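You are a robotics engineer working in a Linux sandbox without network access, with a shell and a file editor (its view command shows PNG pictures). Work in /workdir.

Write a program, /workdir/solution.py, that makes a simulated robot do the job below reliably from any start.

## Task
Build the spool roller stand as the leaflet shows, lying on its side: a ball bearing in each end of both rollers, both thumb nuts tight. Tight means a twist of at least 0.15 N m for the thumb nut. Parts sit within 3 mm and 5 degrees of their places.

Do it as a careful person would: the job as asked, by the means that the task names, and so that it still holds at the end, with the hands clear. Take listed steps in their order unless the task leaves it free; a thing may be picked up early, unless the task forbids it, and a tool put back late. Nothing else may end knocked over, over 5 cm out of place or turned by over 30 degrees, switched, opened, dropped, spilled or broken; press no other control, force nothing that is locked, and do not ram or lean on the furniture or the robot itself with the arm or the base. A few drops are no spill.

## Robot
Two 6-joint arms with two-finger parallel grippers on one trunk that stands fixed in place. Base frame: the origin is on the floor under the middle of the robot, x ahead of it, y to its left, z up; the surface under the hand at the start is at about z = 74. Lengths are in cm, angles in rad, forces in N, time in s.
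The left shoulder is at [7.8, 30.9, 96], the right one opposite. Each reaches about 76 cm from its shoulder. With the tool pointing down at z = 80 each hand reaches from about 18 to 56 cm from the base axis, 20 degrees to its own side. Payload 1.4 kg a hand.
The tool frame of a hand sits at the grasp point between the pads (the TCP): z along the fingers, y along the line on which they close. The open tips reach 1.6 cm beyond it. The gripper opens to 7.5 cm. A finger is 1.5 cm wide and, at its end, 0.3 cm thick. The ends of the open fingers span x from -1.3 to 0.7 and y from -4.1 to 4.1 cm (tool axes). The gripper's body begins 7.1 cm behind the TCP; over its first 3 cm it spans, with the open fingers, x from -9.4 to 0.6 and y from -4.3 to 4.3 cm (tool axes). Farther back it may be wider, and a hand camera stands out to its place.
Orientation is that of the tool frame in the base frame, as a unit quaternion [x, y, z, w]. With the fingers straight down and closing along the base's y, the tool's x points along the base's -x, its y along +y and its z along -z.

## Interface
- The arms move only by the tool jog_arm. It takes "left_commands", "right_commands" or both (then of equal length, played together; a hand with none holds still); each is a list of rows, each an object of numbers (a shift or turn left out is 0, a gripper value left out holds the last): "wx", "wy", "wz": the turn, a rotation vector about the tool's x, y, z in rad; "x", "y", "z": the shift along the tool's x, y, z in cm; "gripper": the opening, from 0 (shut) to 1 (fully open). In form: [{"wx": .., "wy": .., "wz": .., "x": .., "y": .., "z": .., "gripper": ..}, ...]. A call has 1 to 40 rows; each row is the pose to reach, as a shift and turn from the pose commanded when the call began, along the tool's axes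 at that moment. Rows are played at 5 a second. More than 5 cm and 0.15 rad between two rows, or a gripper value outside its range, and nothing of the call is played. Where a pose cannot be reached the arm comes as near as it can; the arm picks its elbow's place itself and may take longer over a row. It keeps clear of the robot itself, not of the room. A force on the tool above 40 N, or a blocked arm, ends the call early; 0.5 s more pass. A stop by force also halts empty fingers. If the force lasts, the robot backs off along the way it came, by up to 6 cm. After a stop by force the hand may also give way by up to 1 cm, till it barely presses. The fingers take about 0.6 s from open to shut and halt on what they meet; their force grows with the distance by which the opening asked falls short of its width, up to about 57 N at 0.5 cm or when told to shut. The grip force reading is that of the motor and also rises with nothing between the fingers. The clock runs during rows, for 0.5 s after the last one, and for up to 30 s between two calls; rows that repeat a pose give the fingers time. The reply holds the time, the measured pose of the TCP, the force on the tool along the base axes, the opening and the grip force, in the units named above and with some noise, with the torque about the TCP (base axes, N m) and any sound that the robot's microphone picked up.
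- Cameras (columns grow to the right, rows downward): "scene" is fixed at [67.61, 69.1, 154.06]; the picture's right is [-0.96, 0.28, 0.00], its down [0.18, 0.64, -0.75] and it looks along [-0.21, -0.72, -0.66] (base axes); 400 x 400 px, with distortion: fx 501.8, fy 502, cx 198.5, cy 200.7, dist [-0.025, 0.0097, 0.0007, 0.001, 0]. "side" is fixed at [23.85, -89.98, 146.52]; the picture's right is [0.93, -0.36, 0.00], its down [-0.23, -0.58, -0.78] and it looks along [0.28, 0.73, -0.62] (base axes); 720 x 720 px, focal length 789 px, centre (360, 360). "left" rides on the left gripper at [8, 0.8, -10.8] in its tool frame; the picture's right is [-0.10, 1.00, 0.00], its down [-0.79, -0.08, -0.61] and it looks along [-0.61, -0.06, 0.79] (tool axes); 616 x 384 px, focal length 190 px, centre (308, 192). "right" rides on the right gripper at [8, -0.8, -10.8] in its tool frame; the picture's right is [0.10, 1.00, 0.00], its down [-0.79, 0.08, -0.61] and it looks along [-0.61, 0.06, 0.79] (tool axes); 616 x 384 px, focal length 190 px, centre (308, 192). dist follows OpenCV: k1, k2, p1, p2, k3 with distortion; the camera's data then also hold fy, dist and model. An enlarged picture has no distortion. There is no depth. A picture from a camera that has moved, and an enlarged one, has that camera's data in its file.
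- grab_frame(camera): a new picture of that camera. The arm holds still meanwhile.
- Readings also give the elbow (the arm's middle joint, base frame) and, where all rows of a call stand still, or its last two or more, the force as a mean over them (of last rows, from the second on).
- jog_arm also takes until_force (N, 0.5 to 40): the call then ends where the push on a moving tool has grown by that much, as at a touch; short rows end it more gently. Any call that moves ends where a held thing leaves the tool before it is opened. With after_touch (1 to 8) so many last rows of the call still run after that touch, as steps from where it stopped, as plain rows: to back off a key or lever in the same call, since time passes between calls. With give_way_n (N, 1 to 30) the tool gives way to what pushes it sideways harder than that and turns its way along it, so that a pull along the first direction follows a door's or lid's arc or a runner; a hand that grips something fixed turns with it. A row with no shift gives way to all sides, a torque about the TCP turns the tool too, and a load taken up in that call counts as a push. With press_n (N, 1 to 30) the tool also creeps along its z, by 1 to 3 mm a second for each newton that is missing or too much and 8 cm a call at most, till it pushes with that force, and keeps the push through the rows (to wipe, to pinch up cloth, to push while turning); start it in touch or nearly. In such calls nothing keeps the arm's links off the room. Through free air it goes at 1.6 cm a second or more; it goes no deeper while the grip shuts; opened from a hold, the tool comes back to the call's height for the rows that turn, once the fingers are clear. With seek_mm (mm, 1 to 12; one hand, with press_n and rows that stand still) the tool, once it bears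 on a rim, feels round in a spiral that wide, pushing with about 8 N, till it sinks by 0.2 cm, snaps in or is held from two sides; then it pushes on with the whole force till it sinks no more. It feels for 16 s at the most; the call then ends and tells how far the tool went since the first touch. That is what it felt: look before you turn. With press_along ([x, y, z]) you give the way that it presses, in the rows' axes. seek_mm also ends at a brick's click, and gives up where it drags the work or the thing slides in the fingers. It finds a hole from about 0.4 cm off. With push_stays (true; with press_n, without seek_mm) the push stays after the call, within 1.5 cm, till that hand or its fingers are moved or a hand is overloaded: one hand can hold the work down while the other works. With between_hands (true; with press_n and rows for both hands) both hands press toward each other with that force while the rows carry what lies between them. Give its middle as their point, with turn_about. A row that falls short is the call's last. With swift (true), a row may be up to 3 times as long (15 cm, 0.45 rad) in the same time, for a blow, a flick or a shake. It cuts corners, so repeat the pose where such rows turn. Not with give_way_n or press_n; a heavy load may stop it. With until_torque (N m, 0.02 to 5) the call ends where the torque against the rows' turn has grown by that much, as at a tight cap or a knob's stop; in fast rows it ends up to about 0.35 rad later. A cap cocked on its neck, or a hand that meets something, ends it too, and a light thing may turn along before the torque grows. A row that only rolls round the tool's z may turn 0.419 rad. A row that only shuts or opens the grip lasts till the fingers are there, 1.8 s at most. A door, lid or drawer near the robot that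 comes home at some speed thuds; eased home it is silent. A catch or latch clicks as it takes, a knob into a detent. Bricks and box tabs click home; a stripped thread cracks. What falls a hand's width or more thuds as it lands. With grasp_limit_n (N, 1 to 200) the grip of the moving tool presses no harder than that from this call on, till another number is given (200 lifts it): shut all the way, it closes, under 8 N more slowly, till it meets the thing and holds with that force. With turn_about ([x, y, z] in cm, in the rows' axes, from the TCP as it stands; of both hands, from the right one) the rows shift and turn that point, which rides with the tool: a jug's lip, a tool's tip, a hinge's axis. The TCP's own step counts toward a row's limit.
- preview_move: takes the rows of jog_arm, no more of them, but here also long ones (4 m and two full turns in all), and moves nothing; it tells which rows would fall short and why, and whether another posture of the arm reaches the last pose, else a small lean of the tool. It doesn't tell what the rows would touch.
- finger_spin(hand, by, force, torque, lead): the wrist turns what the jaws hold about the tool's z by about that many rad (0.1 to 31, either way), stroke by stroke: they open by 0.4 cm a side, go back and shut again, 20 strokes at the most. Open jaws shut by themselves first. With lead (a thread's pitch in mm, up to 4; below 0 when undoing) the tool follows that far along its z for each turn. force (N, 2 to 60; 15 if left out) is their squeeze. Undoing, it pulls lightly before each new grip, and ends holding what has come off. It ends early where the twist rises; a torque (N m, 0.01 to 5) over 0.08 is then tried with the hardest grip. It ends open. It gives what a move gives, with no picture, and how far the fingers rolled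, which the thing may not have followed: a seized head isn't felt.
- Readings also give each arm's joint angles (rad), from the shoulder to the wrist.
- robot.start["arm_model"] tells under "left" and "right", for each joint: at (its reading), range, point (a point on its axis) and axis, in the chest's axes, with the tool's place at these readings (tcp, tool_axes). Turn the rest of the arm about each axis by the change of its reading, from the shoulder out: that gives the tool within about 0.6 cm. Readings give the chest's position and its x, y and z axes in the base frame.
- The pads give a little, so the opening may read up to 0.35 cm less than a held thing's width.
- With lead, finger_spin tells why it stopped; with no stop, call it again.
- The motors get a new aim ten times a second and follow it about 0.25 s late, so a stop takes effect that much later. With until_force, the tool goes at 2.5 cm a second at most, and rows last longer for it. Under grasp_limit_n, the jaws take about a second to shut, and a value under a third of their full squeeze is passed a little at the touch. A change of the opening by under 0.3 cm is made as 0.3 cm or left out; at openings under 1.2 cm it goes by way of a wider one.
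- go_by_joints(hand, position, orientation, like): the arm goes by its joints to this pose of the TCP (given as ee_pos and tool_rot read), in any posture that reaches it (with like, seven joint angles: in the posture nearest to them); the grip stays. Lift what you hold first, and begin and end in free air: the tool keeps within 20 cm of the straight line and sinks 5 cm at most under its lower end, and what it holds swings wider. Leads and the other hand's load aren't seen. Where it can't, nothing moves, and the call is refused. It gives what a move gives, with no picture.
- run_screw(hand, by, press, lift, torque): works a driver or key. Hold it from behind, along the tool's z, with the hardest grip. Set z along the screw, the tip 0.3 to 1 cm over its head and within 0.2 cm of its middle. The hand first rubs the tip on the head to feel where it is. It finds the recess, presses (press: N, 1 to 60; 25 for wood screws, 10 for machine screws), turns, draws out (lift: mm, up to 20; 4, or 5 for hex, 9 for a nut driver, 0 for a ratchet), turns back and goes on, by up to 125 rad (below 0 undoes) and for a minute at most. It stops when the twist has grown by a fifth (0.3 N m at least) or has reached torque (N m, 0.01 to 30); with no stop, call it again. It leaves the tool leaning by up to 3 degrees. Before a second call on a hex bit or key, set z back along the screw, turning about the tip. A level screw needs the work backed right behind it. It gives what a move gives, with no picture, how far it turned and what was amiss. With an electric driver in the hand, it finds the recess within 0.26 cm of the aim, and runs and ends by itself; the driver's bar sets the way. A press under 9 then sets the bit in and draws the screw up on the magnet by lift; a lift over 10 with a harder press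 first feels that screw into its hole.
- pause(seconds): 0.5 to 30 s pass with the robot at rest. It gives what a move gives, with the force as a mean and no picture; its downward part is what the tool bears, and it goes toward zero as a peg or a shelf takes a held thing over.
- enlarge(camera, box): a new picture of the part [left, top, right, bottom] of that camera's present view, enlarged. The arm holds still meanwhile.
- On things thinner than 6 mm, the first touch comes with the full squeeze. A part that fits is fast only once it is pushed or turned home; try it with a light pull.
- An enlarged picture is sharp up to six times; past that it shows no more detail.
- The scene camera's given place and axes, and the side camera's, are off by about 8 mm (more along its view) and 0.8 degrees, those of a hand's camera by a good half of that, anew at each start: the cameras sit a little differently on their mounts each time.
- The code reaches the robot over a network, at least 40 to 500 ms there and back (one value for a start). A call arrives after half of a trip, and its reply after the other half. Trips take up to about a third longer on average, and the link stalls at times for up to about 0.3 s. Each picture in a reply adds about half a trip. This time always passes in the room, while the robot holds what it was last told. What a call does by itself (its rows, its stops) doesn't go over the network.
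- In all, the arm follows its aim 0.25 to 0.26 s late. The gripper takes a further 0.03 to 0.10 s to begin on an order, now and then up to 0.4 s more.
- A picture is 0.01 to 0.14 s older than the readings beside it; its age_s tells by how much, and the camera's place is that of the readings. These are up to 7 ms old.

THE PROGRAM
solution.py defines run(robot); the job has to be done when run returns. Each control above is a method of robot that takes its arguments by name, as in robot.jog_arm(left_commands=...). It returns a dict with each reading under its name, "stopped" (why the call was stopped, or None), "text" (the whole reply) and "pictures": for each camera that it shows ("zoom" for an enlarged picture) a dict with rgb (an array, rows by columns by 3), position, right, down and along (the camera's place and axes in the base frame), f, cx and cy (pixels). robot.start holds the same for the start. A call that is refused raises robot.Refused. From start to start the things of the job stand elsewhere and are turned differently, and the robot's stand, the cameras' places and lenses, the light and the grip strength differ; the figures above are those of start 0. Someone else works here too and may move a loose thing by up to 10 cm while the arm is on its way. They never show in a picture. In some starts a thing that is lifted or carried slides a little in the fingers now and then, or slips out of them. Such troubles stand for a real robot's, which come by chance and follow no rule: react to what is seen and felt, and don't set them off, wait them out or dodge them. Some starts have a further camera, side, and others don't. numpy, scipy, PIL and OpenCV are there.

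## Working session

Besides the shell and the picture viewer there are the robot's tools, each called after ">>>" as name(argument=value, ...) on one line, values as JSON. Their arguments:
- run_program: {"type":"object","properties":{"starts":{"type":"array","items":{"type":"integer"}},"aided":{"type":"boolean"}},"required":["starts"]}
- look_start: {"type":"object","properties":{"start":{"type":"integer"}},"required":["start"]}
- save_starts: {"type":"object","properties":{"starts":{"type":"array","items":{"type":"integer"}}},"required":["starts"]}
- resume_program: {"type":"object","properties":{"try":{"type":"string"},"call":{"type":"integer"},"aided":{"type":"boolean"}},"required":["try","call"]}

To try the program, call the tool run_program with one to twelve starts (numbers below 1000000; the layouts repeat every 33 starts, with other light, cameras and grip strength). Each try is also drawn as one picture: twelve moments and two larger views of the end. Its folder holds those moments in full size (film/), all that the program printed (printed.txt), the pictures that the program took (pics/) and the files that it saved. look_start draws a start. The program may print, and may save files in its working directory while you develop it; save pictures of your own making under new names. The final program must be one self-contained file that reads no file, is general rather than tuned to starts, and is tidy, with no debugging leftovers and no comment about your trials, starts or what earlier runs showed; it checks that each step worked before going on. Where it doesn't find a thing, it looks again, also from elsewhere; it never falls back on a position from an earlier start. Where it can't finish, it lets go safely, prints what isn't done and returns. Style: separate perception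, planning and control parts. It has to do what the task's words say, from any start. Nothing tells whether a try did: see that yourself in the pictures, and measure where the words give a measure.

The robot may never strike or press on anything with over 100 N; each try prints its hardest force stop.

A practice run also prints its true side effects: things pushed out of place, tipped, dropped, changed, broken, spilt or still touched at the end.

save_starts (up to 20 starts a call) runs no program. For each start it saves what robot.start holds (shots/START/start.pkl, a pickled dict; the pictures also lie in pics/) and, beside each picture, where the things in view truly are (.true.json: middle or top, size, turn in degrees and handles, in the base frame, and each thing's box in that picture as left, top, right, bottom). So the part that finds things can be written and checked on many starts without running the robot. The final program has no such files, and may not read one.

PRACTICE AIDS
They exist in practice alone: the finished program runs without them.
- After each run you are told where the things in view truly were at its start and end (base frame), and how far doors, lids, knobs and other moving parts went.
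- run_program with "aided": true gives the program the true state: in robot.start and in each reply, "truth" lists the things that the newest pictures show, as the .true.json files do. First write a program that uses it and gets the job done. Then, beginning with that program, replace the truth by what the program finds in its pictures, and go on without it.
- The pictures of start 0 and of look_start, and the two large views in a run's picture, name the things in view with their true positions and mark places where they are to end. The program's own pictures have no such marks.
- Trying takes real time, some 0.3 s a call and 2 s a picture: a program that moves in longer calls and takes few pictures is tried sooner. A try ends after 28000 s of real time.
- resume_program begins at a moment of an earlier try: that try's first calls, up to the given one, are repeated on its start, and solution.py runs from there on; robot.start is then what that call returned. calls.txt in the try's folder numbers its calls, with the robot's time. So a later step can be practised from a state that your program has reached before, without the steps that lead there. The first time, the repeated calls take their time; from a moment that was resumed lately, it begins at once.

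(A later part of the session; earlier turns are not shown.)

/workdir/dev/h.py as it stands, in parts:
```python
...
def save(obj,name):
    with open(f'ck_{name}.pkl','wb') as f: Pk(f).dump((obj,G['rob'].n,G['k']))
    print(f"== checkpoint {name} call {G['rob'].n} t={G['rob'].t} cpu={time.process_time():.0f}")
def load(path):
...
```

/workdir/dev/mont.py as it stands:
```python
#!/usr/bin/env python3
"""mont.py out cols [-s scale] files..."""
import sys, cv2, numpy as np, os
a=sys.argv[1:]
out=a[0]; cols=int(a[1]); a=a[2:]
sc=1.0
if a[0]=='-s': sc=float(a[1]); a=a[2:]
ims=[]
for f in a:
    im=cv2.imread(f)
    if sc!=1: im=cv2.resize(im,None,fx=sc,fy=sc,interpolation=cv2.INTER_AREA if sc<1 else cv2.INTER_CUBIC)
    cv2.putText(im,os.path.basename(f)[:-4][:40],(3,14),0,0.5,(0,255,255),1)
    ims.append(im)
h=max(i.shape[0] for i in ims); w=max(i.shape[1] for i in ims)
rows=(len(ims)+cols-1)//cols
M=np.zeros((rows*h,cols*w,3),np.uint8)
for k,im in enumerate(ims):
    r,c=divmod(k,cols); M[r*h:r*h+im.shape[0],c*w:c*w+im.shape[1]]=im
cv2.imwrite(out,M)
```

View /workdir/view/a.png

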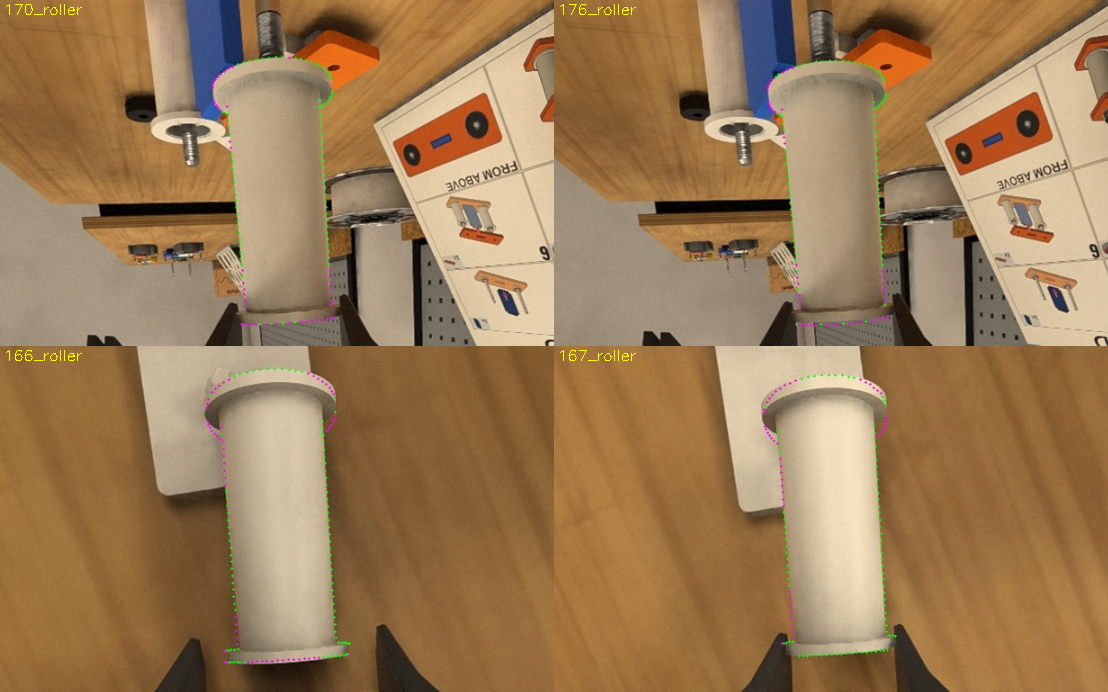

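```bash
cd /workdir; for s in 10 12 13 15 16 17 25 26; do echo "== $s"; grep -E "^STEP|LANDED|RESULT|checkpoint ..b" runs/036_start$s/log.txt | sed -E 's/ t=.*//; s/stand \[.*//; s/== checkpoint//' | tr '\n' ' ' | sed 's/STEP/\nSTEP/g' | grep -E "not |other|t(ilt)? ?(1[0-9][0-9]|[2-9][0-9])|, (1[0-9]+|[2-9][0-9]), " | cut -c1-230; done
```

```text
== 10
STEP 1 bearing   LANDED bearing [([33.9, 16.8, 75.8], 47, [74.5, 77.1])]   01b call 105   RESULT not found a bearing is nowhere to be seen 
STEP 4 bearing   LANDED bearing [([38.3, 33.1, 74.8], 151, [73.8, 75.9]), ([33.9, 16.8, 75.8], 46, [74.6, 77.0])]   04b call 282   RESULT not found a bearing is nowhere to be seen 
STEP 7 cross brace   LANDED cross brace [([30.9, -7.6, 74.4], 90, [74.0, 74.8])]   07b call 418   RESULT taken [([52.8, -2.6, 76.6], 90)] 
== 12
STEP 0 thumb nut   LANDED thumb nut [([47.6, -42.4, 74.7], 180, [74.0, 75.4])]   00b call 76   RESULT not found a thumb nut is nowhere to be seen 
STEP 3 thumb nut   LANDED thumb nut [([32.6, -2.0, 74.7], 0, [74.0, 75.4]), ([47.6, -42.4, 74.7], 180, [74.0, 75.4])]   03b call 188   RESULT found [array([31.58, -2.11, 74.  ])] 
STEP 5 side plate   LANDED side plate [([49.4, -12.8, 74.4], 180, [74.0, 74.8])]   05b call 247   RESULT found [array([ 48.18, -13.31,  74.  ])] 
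STEP 6 roller   LANDED roller [([46.9, -0.5, 75.9], 90, [73.3, 78.5])]   06b call 276   RESULT taken [] 
STEP 7 cross brace   LANDED cross brace [([40.1, 2.1, 76.9], 90, [74.8, 79.0])]   07b call 351   RESULT not found a cross brace is nowhere to be seen 
== 13
STEP 1 bearing   LANDED bearing [([38.4, 23.3, 75.8], 46, [74.6, 77.0])]   01b call 105   RESULT not found a bearing is nowhere to be seen 
STEP 2 roller   LANDED roller [([36.4, -11.6, 78.5], 0, [74.8, 82.2])]   02b call 172   RESULT not found a roller is nowhere to be seen 
STEP 4 bearing   LANDED bearing [([38.5, 23.5, 75.8], 46, [74.6, 77.0]), ([38.6, -5.5, 75.1], 0, [74.8, 75.5])]   04b call 275   RESULT taken [([38.6, -5.5, 77.5], 0)] 
STEP 5 side plate   LANDED side plate [([44.9, -10.9, 74.9], 169, [74.0, 75.7])]   05b call 341   RESULT not found a bearing is nowhere to be seen 
STEP 6 roller   RESULT other a bearing is nowhere to be seen 
STEP 7 cross brace   RESULT other a bearing is nowhere to be seen 
== 15
== 16
STEP 7 cross brace   LANDED cross brace [([41.8, -39.4, 76.3], 94, [74.0, 78.7])]   07b call 431   RESULT not found a cross brace is nowhere to be seen 
== 17
STEP 2 roller   LANDED roller [([41.5, 15.0, 75.9], 90, [73.6, 78.2])]   02b call 177   RESULT taken [] 
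STEP 3 thumb nut   LANDED thumb nut [([45.0, -12.4, 74.7], 180, [74.0, 75.4])]   03b call 266   RESULT not found a thumb nut is nowhere to be seen 
STEP 4 bearing   LANDED bearing [([43.3, -0.5, 75.1], 90, [73.6, 76.6])]   04b call 319   RESULT not found a bearing is nowhere to be seen 
STEP 7 cross brace   LANDED cross brace [([43.8, 5.1, 75.0], 96, [73.9, 76.1])]   07b call 466   RESULT taken [([47.0, 28.4, 77.1], 91)] 
== 25
STEP 7 cross brace   LANDED cross brace [([42.5, 5.6, 76.9], 90, [74.8, 79.0])]   07b call 329   RESULT not found a cross brace is nowhere to be seen 
== 26
STEP 1 bearing   LANDED bearing [([37.6, 18.6, 74.8], 152, [73.8, 75.8])]   01b call 104   RESULT not found a bearing is nowhere to be seen 
STEP 2 roller   LANDED roller [([60.6, 17.7, 75.9], 90, [73.3, 78.5])]   02b call 162   RESULT taken [] 
STEP 3 thumb nut   LANDED thumb nut [([35.5, -18.1, 74.7], 180, [74.0, 75.4])]   03b call 214   RESULT not found a thumb nut is nowhere to be seen 
STEP 4 bearing   LANDED bearing [([37.7, 18.7, 74.8], 153, [73.8, 75.8]), ([34.5, 5.6, 74.7], 23, [73.9, 75.5])]   04b call 267   RESULT not found a bearing is nowhere to be seen 
STEP 6 roller   LANDED roller [([47.1, 5.2, 77.7], 180, [74.0, 81.4])]   06b call 373   RESULT found [array([46.51,  5.37, 74.  ])] 
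STEP 7 cross brace   LANDED cross brace [([47.6, -17.0, 74.4], 90, [74.0, 74.8])]   07b call 403   RESULT taken [([47.7, -17.1, 77.0], 90)] 
```

```bash
cd /workdir && for s in 10 15 17 26; do echo "== $s"; W=150 dev/lg 36 $s 7 7 | tail -12; done; ls runs/036_start12/f | grep -E "landed" | tr '\n' ' '
```

```text
== 10
   in hand [-45.29 -0.38 5.25 69.27 69.86 69.29] F[-0.3, -0.4, -1.5] w4.08
  set down [(array([52., -3.]), 90)]
   NEW [442] cross brace [53.0, -2.5, 75.6] y180 t89
   NEW [443] cross brace [52.9, -2.5, 74.4] y180 t89
  pick [446] cross brace right at [52.09 -2.98 74.] tilt -25 course -90 cost 0.5
   pick miss [0.39 0.58 0.38 -0.44 -0.46 0.14] F[-0.4, -0.8, 1.8] w5.98
   in hand [44.72 0.75 4.84 69.77 -68.93 -68.83] F[1.2, -0.4, -1.5] w4.1
  RESULT taken [([52.8, -2.6, 76.6], 90)]
  set down [(array([52., -5.]), 0)]
   NEW [465] cross brace [53.0, -4.2, 79.7] y-60 t1
   NEW [466] cross brace [53.1, -4.1, 78.5] y-60 t1
DONE
== 15
  stand at [392] [37.09 -4.44 74.] 82
  search [392] cross brace [45.68 -36.58 84.54]
   truth: [([46.5, -35.5, 79.0], 0), ([46.5, -35.5, 74.6], 0)]
  found cross brace [45.73 -36.42 74.5]
  pick [395] cross brace right at [45.73 -36.42 74.5] tilt 15 course 32 cost 0.0
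   pick miss [0.98 0.1 0.79 -0.08 0.26 0.23] F[0.3, -0.7, 1.4] w6.01
   in hand [-0.32 -1.57 2.63 -0.53 0.28 0.2] F[0.2, 0.0, -1.6] w4.1
  RESULT taken [([46.6, -35.2, 81.5], 0)]
  set down [(array([55., -45.]), 0)]
   NEW [411] cross brace [55.6, -43.7, 79.7] y-180 t2
   NEW [414] cross brace [56.1, -43.7, 78.5] y-180 t0
DONE
== 17
   pick miss [-1.4 0.75 -2.3 -0.49 0.21 0.15] F[-0.5, 0.8, 1.4] w6.0
   in hand [-44.7 1.61 3.28 70.61 68.36 68.36] F[0.4, -0.2, -2.5] w4.09
  set down [(array([46., 28.]), 0)]
   NEW [533] cross brace [46.8, 28.4, 75.6] y-89 t90
  pick [537] cross brace left at [45.95 28.01 74.] tilt 35 course 1 cost 0.0
   pick miss [0.94 1.16 -0.68 -0.26 -0.1 -0.37] F[-0.7, 0.9, 2.1] w6.0
   in hand [-45.97 1.11 3.85 68.97 68.17 68.82] F[0.4, 0.2, -2.6] w4.07
  RESULT taken [([47.0, 28.4, 77.1], 91)]
  set down [(array([44., 28.]), 0)]
   NEW [555] cross brace [44.9, 28.4, 79.7] y0 t1
   NEW [557] cross brace [44.9, 28.3, 78.5] y0 t0
DONE
== 26
  RECOVER [403] False
  stand at [409] [36.74 -5.97 74.01] 82
  search [409] cross brace [44.02 -15.96 86.26]
   truth: [([47.6, -17.0, 74.4], 90)]
  found cross brace [46.5 -17.17 74.]
  pick [412] cross brace right at [46.5 -17.17 74.] tilt -25 course -87 cost 0.5
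   pick miss [0.86 -0.46 -1.93 0.04 0.06 0.32] F[-0.2, -1.0, 0.8] w6.0
   in hand [45.07 0.31 1.73 69.08 -68.71 -69.46] F[3.4, 0.2, -1.2] w4.08
  RESULT taken [([47.7, -17.1, 77.0], 90)]
  set down [(array([44., -21.]), 0)]
   NEW [430] cross brace [45.1, -21.0, 79.3] y1 t179
DONE
080_landed0.jpg 097_landed1.jpg 111_landed2.jpg 120_landed3.jpg 131_landed4.jpg 142_landed5.jpg 152_landed6.jpg 195_landed7.jpg 
```

```bash
cd /workdir && f() { ls runs/036_start$1/f/*landed$2.jpg; }; python3 dev/mont.py view/a.png 4 -s 0.7 $(f 10 1) $(f 10 4) $(f 12 0) $(f 12 7) $(f 13 5) $(f 16 7) $(f 17 4) $(f 26 4) $(f 13 2) $(f 25 7) $(f 17 7) $(f 26 3)
```

```text
(no output)
```

View /workdir/view/a.png

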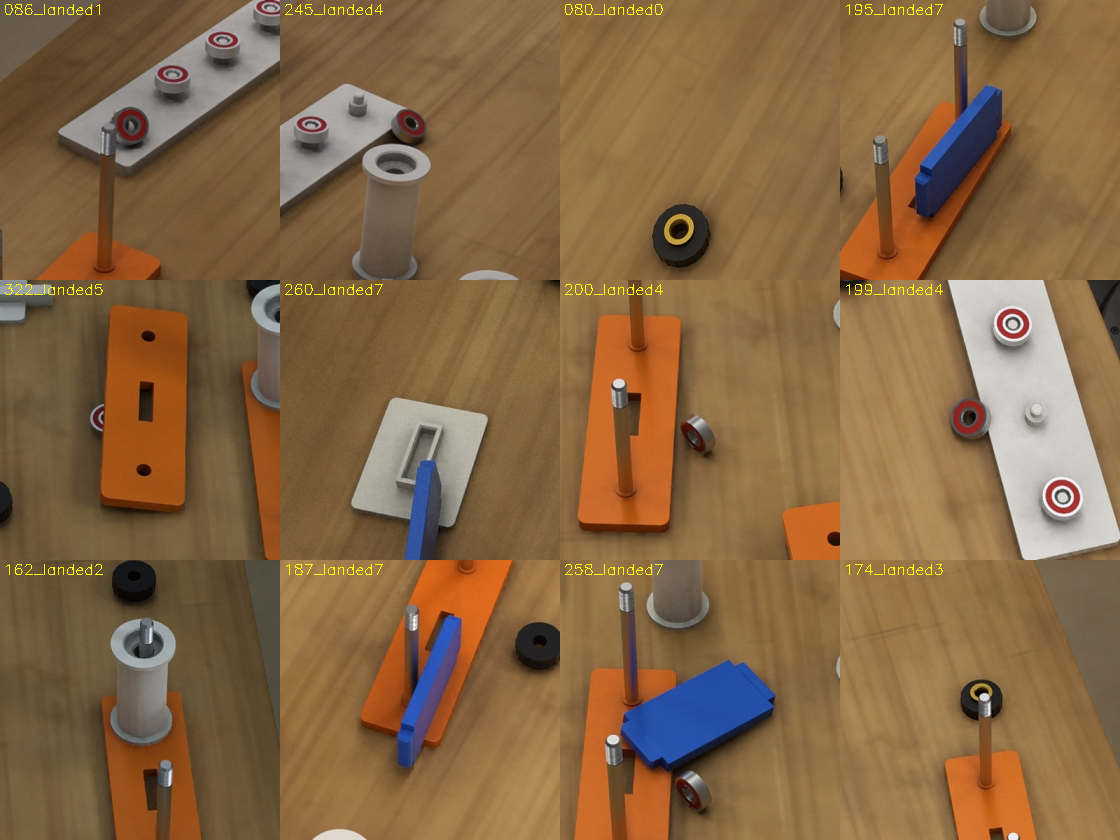

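```bash
cd /workdir && python3 - <<'E'
import re,glob,numpy as np
for name in ('bearing','roller','cross brace','side plate'):
    v=[]
    for f in glob.glob('runs/03[157]_*/log.txt'):
        if '208' in f: continue
        for l in open(f):
            m=re.match(r'\s+on stand '+name+r' \[(.*)\]',l)
            if m: v.append([float(x) for x in m.group(1).split()])
    v=np.array(v); print(name,len(v),np.percentile(v[:,2],[0,5,50,95,100]).round(2))
E
for r in 26 27 30 31 32 35 37; do python3 dev/slips.py $r 2>/dev/null | cut -c1-200; done | head -50; cat dev/ed.py
```

```text
bearing 110 [0.3  0.38 0.9  1.55 1.98]
roller 55 [0.55 0.63 1.02 1.76 1.94]
cross brace 28 [-0.95 -0.91 -0.6  -0.21  0.22]
side plate 26 [-0.81 -0.68 -0.22  0.08  0.22]
026_start0 s1 axle plate +19s 193/208 [0, -2, 3] [0, 0, 0]; s2 bearing +0s 64/64 [2, -2, 0] [0, 0, 0]; s2 bearing +20s 16/58 [2, -4, -5] [-1, -1, 0]; s2 bearing +21s 41/42 [1, -2, -7] [-35, -20, 0]; s
026_start1 s1 axle plate +0s 116/128 [0, 0, 3] [0, -1, 0]; s1 axle plate +18s 200/208 [2, 0, 2] [0, 0, 1]; s6 roller +0s 121/169 [0, -1, 3] [-1, 0, 0]
026_start21 s1 axle plate +0s 133/138 [0, 0, 3] [0, 0, 1]; s1 axle plate +18s 186/196 [0, 0, 4] [0, 1, 0]; s5 roller +0s 149/170 [0, 0, 3] [0, 0, 0]; s7 bearing +0s 66/66 [-2, 0, 2] [0, 0, 0]
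026_start28 s1 axle plate +20s 178/188 [0, -2, 2] [0, 0, 0]; s3 bearing +0s 64/64 [-1, 3, 0] [0, 0, 0]; s8 bearing +0s 61/68 [0, 2, 0] [1, 0, 0]; s9 side plate +0s 107/187 [0, 1, 3] [0, 0, -2]; s9 sid
026_start6 s3 DROP bearing +15s
026_start7 s2 bearing +0s 22/67 [0, -5, -7] [-11, 0, 0]; s2 bearing +0s 67/67 [0, -2, 2] [-1, 0, 0]; s5 roller +0s 137/168 [2, -1, 0] [0, -1, 0]; s6 roller +0s 112/169 [0, 0, 2] [0, 0, 0]
027_start0 s1 axle plate +0s 174/209 [-2, 2, 1] [0, 0, -1]; s1 axle plate +24s 196/207 [-1, -2, 2] [0, 0, 0]; s3 bearing +0s 64/64 [1, -1, 2] [-1, 1, 0]
027_start21 s1 axle plate +21s 224/224 [0, 0, 3] [0, 0, 0]; s3 bearing +30s 17/17 [3, -2, 2] [-1, 0, 0]; s5 roller +6s 138/174 [0, 1, -2] [1, 0, 0]; s6 roller +0s 144/169 [1, 0, 2] [0, 0, 0]; s9 side 
027_start28 s1 axle plate +24s 180/187 [0, -1, 2] [0, -1, 0]; s3 bearing +0s 64/64 [0, 2, 0] [1, 0, 0]; s6 roller +0s 142/164 [-1, 1, 3] [1, 0, 0]; s9 side plate +0s 155/184 [4, 0, 3] [0, 0, 1]; s11 t
027_start6 s1 axle plate +24s 186/192 [-2, -1, 3] [0, 1, 0]; s2 bearing +0s 64/66 [-1, -1, 2] [0, 0, 0]; s4 DROP cross brace +6s
030_start0 s1 axle plate +12s 195/209 [-4, 3, -4] [3, 3, -1]; s1 axle plate +22s 180/199 [-1, -1, 2] [0, 0, 0]; s2 bearing +0s 64/64 [1, -2, 1] [0, 0, 0]; s3 bearing +0s 64/64 [1, -1, 2] [-1, 0, 0]; s
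030_start11 
030_start14 s5 roller +153s 146/184 [2, -2, 2] [-1, -1, 0]
030_start19 s1 axle plate +0s 152/153 [2, -1, 6] [0, 0, 0]; s1 axle plate +20s 201/211 [0, 0, 4] [0, 0, 0]; s2 bearing +0s 59/63 [1, 0, 3] [0, -1, 0]; s4 cross brace +0s 110/112 [0, 0, 2] [0, 0, 0]; s
030_start20 s6 roller +0s 77/172 [0, 0, -1] [-1, -2, 0]; s6 roller +0s 88/172 [1, 0, -1] [-2, -3, 0]; s6 roller +69s 147/177 [-1, 0, 2] [0, 0, 0]; s7 bearing +0s 65/65 [-1, 0, 2] [0, -1, 0]
030_start21 s1 axle plate +0s 186/205 [1, 1, 2] [1, 0, 0]; s1 axle plate +22s 228/234 [0, 0, 3] [0, 0, 0]; s3 bearing +0s 66/66 [-1, 1, 2] [0, -1, 0]; s5 roller +0s 143/169 [0, -1, 4] [0, 0, 0]; s7 be
030_start22 s9 side plate +0s 162/186 [2, 0, 0] [0, 0, 2]; s9 DROP side plate +3s
030_start23 s3 bearing +0s 65/65 [0, 0, 3] [0, 1, 0]; s4 cross brace +0s 104/113 [0, -1, 2] [0, 0, 0]; s6 roller +0s 116/163 [0, 0, 2] [0, 0, 0]; s7 bearing +0s 64/66 [1, 0, 0] [1, -2, 0]; s7 bearing 
030_start24 
030_start31 s1 axle plate +0s 133/133 [0, 0, 2] [0, 0, 0]; s1 axle plate +23s 193/219 [1, 0, 4] [0, -1, 0]; s5 roller +0s 127/168 [0, 0, 2] [0, 0, 0]; s9 side plate +0s 167/176 [-3, 1, 0] [7, -1, -7]
030_start5 s1 axle plate +21s 231/243 [1, -2, 1] [0, 0, 0]; s2 bearing +0s 65/68 [0, 1, 2] [1, 0, 0]; s4 cross brace +0s 108/111 [0, -1, 3] [0, 0, 0]; s5 roller +0s 133/173 [0, 1, 2] [1, 1, 0]; s7 bea
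030_start6 s1 axle plate +0s 129/131 [-1, 0, 4] [0, 0, 0]; s1 axle plate +24s 185/193 [0, -2, 3] [0, 0, 0]; s4 cross brace +0s 111/112 [0, 0, 2] [0, 0, 0]; s5 roller +0s 141/171 [0, 0, -3] [0, 0, 0]; 
031_start14 s1 axle plate +21s 182/188 [0, -1, 2] [0, 0, 0]
031_start21 s1 axle plate +0s 185/207 [2, 1, 2] [1, 0, 0]; s1 axle plate +22s 231/234 [1, -1, 4] [0, 1, 0]; s3 bearing +0s 66/66 [-2, 2, 3] [1, -1, 0]; s4 cross brace +0s 110/113 [0, -1, 2] [0, 0, 0];
031_start23 s1 axle plate +0s 172/173 [0, 0, 2] [0, 0, 0]; s3 bearing +0s 65/66 [-1, -1, 3] [-1, 1, 0]; s8 bearing +0s 54/63 [2, 2, -2] [2, -2, 0]; s9 side plate +0s 142/176 [2, 0, 3] [0, 0, 0]
031_start24 s11 thumb nut +24s 71/86 [0, 0, 2] [0, 0, 0]; s11 thumb nut +0s 58/58 [0, 0, 2] [0, 0, 0]
031_start31 s1 axle plate +22s 194/217 [1, 0, 5] [0, -1, 0]; s4 cross brace +0s 107/113 [0, 0, 2] [0, 0, 0]; s5 roller +0s 123/168 [0, 2, 3] [1, -1, 0]; s9 side plate +0s 169/180 [2, 0, 0] [7, -1, -7]
035_start132 s1 axle plate +0s 194/205 [-1, 0, 6] [0, 0, -1]; s1 axle plate +11s 201/204 [-5, 5, -5] [3, 3, 0]; s3 bearing +0s 64/64 [0, 1, 2] [0, 0, 0]; s7 bearing +0s 65/65 [-2, 0, 0] [0, 1, 0]; s10
035_start133 s1 axle plate +21s 181/186 [2, 0, 3] [0, -1, 0]
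035_start136 s1 axle plate +22s 207/239 [1, -2, 1] [0, 0, 0]; s2 bearing +0s 64/64 [0, 0, 5] [0, 0, 0]; s3 bearing +0s 64/64 [0, 0, 2] [-1, 0, 0]; s8 bearing +0s 63/63 [0, 2, -1] [1, 0, 0]
035_start137 s5 roller +0s 133/176 [2, 2, 0] [1, 0, 0]; s5 roller +23s 150/164 [2, 1, 0] [0, -1, 0]; s7 bearing +0s 67/68 [0, 0, 2] [1, -1, 0]; s10 thumb nut +14s 86/86 [-3, 3, -1] [0, 0, 0]
035_start139 s3 bearing +0s 66/66 [-1, 0, 2] [0, 0, 0]; s5 DROP roller +4s
035_start140 s1 axle plate +12s 210/210 [-1, 2, -4] [2, 1, -1]; s1 axle plate +22s 227/239 [0, -1, 2] [0, 0, 0]; s5 DROP roller +332s; s5 roller +0s 107/167 [-2, 1, 2] [0, 1, 0]
035_start141 s1 axle plate +0s 91/91 [1, 0, 2] [0, -1, 0]; s1 axle plate +26s 183/187 [2, 0, 2] [0, 0, 0]; s2 bearing +33s 39/44 [0, 0, 0] [2, 1, 0]; s3 bearing +0s 57/64 [0, 2, -1] [2, -1, 0]
035_start143 s1 axle plate +0s 130/130 [1, 0, 2] [0, 0, 0]; s2 bearing +0s 67/68 [0, -1, 3] [0, -1, 0]; s3 bearing +0s 60/64 [1, -2, 2] [-1, -1, 0]; s11 axle plate +0s 268/317 [-4, -1, -1] [0, 2, 0]; 
035_start150 s1 axle plate +23s 226/241 [1, -2, 2] [0, 0, 0]; s4 cross brace +0s 125/129 [2, 1, -1] [0, -2, -1]; s11 thumb nut +0s 59/59 [0, 0, 2] [0, 0, 0]
035_start152 s4 cross brace +0s 114/129 [0, 0, 2] [0, 0, 0]; s5 roller +0s 145/172 [0, 0, 2] [0, 0, 0]; s8 bearing +0s 63/64 [-2, 1, 0] [1, 1, 0]; s11 thumb nut +23s 77/86 [1, 2, 2] [0, 0, 0]; s11 thu
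035_start153 s1 axle plate +0s 180/208 [0, 0, 2] [0, 0, 0]; s1 axle plate +22s 231/233 [0, 0, 3] [0, 0, 0]; s8 bearing +0s 63/64 [-1, 1, 2] [0, 0, 0]; s9 side plate +0s 27/189 [5, 0, 1] [0, 1, 1]; s9 
035_start159 s6 roller +0s 130/167 [-1, 1, 3] [0, 0, 0]
037_start206 s1 axle plate +0s 189/210 [0, -1, 2] [0, 0, 0]; s1 axle plate +23s 228/242 [0, -1, 2] [0, -1, 0]; s5 roller +0s 99/166 [-1, 0, 2] [0, 0, 0]; s11 thumb nut +0s 50/57 [0, 1, 2] [1, 0, 0]
037_start208 s1 axle plate +20s 226/239 [0, -2, 0] [0, 0, 0]; s2 bearing +0s 68/68 [0, 0, 3] [0, 0, 0]; s4 cross brace +0s 112/113 [0, -1, 3] [0, 0, 0]; s6 roller +0s 118/168 [1, -1, 2] [0, 0, 0]
037_start210 s1 axle plate +23s 225/245 [-1, -1, 3] [0, 0, 0]; s9 side plate +0s 158/183 [1, 0, 5] [0, 0, 0]; s10 thumb nut +14s 86/86 [-5, -1, -1] [0, 0, 0]
037_start211 s1 DROP axle plate +4s; s1 DROP axle plate +2s; s1 axle plate +0s 174/182 [0, -1, 3] [0, 0, 0]; s11 thumb nut +0s 60/60 [0, 0, 2] [0, 0, 0]
037_start213 s1 axle plate +0s 167/172 [0, 0, 2] [0, 0, 0]; s1 axle plate +20s 226/238 [-2, -1, 2] [0, 1, 0]; s5 roller +0s 145/169 [0, -1, -4] [-1, 0, 0]; s5 DROP roller +3s; s6 roller +12s 100/129 [
037_start214 s1 axle plate +23s 187/190 [0, -3, 1] [0, 0, 0]; s2 bearing +0s 65/68 [2, 1, 2] [0, -1, 0]; s5 roller +0s 142/171 [-2, 2, -1] [0, 1, 0]; s10 thumb nut +17s 83/86 [-11, 3, 3] [0, 0, 0]
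037_start215 s1 axle plate +0s 185/186 [0, 0, 2] [0, 0, 0]; s1 axle plate +20s 222/237 [-1, -3, 1] [0, 0, 0]; s2 bearing +0s 64/64 [0, 0, 2] [0, 0, 0]; s11 thumb nut +0s 56/56 [0, -1, 3] [0, 0, 0]
037_start223 s1 axle plate +0s 89/90 [0, 0, 3] [0, -1, 0]; s1 axle plate +13s 95/96 [-3, 0, -3] [0, 3, 0]; s1 axle plate +21s 157/166 [3, -1, 3] [0, -1, -1]; s4 cross brace +0s 111/114 [0, 0, 2] [0, 0
037_start224 s2 bearing +0s 66/66 [-2, 1, 0] [0, 0, 0]; s5 roller +0s 128/168 [-1, 0, 4] [0, 0, 0]; s6 roller +0s 123/170 [-1, 1, 4] [0, 0, 0]; s9 side plate +0s 170/177 [-1, 0, 4] [0, 0, 0]
037_start227 s11 thumb nut +0s 58/58 [0, 0, 2] [0, 0, 0]
037_start228 s1 axle plate +0s 98/98 [0, 0, 2] [0, 1, 0]; s1 axle plate +24s 171/181 [-3, -1, 2] [0, 0, 0]; s2 bearing +0s 67/67 [0, 0, 2] [-1, 0, 0]; s5 roller +0s 130/167 [0, 0, 3] [0, 0, 0]; s7 bea
def sub(path,a,b,n=1):
    path=path if '/' in path else [f for f in __import__('glob').glob('/workdir/src/*.py') if f.split('/')[-1].startswith(path)][0]
    s=open(path).read(); assert s.count(a)>=1,(path,a); open(path,'w').write(s.replace(a,b) if n==0 else s.replace(a,b,n))
def between(path,a,b,new):
    """replaces from the start of a up to (not including) b; b None = to the end"""
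    path=path if '/' in path else [f for f in __import__('glob').glob('/workdir/src/*.py') if f.split('/')[-1].startswith(path)][0]
    s=open(path).read(); i=s.index(a); j=len(s) if b is None else s.index(b,i+1); open(path,'w').write(s[:i]+new+s[j:])
```

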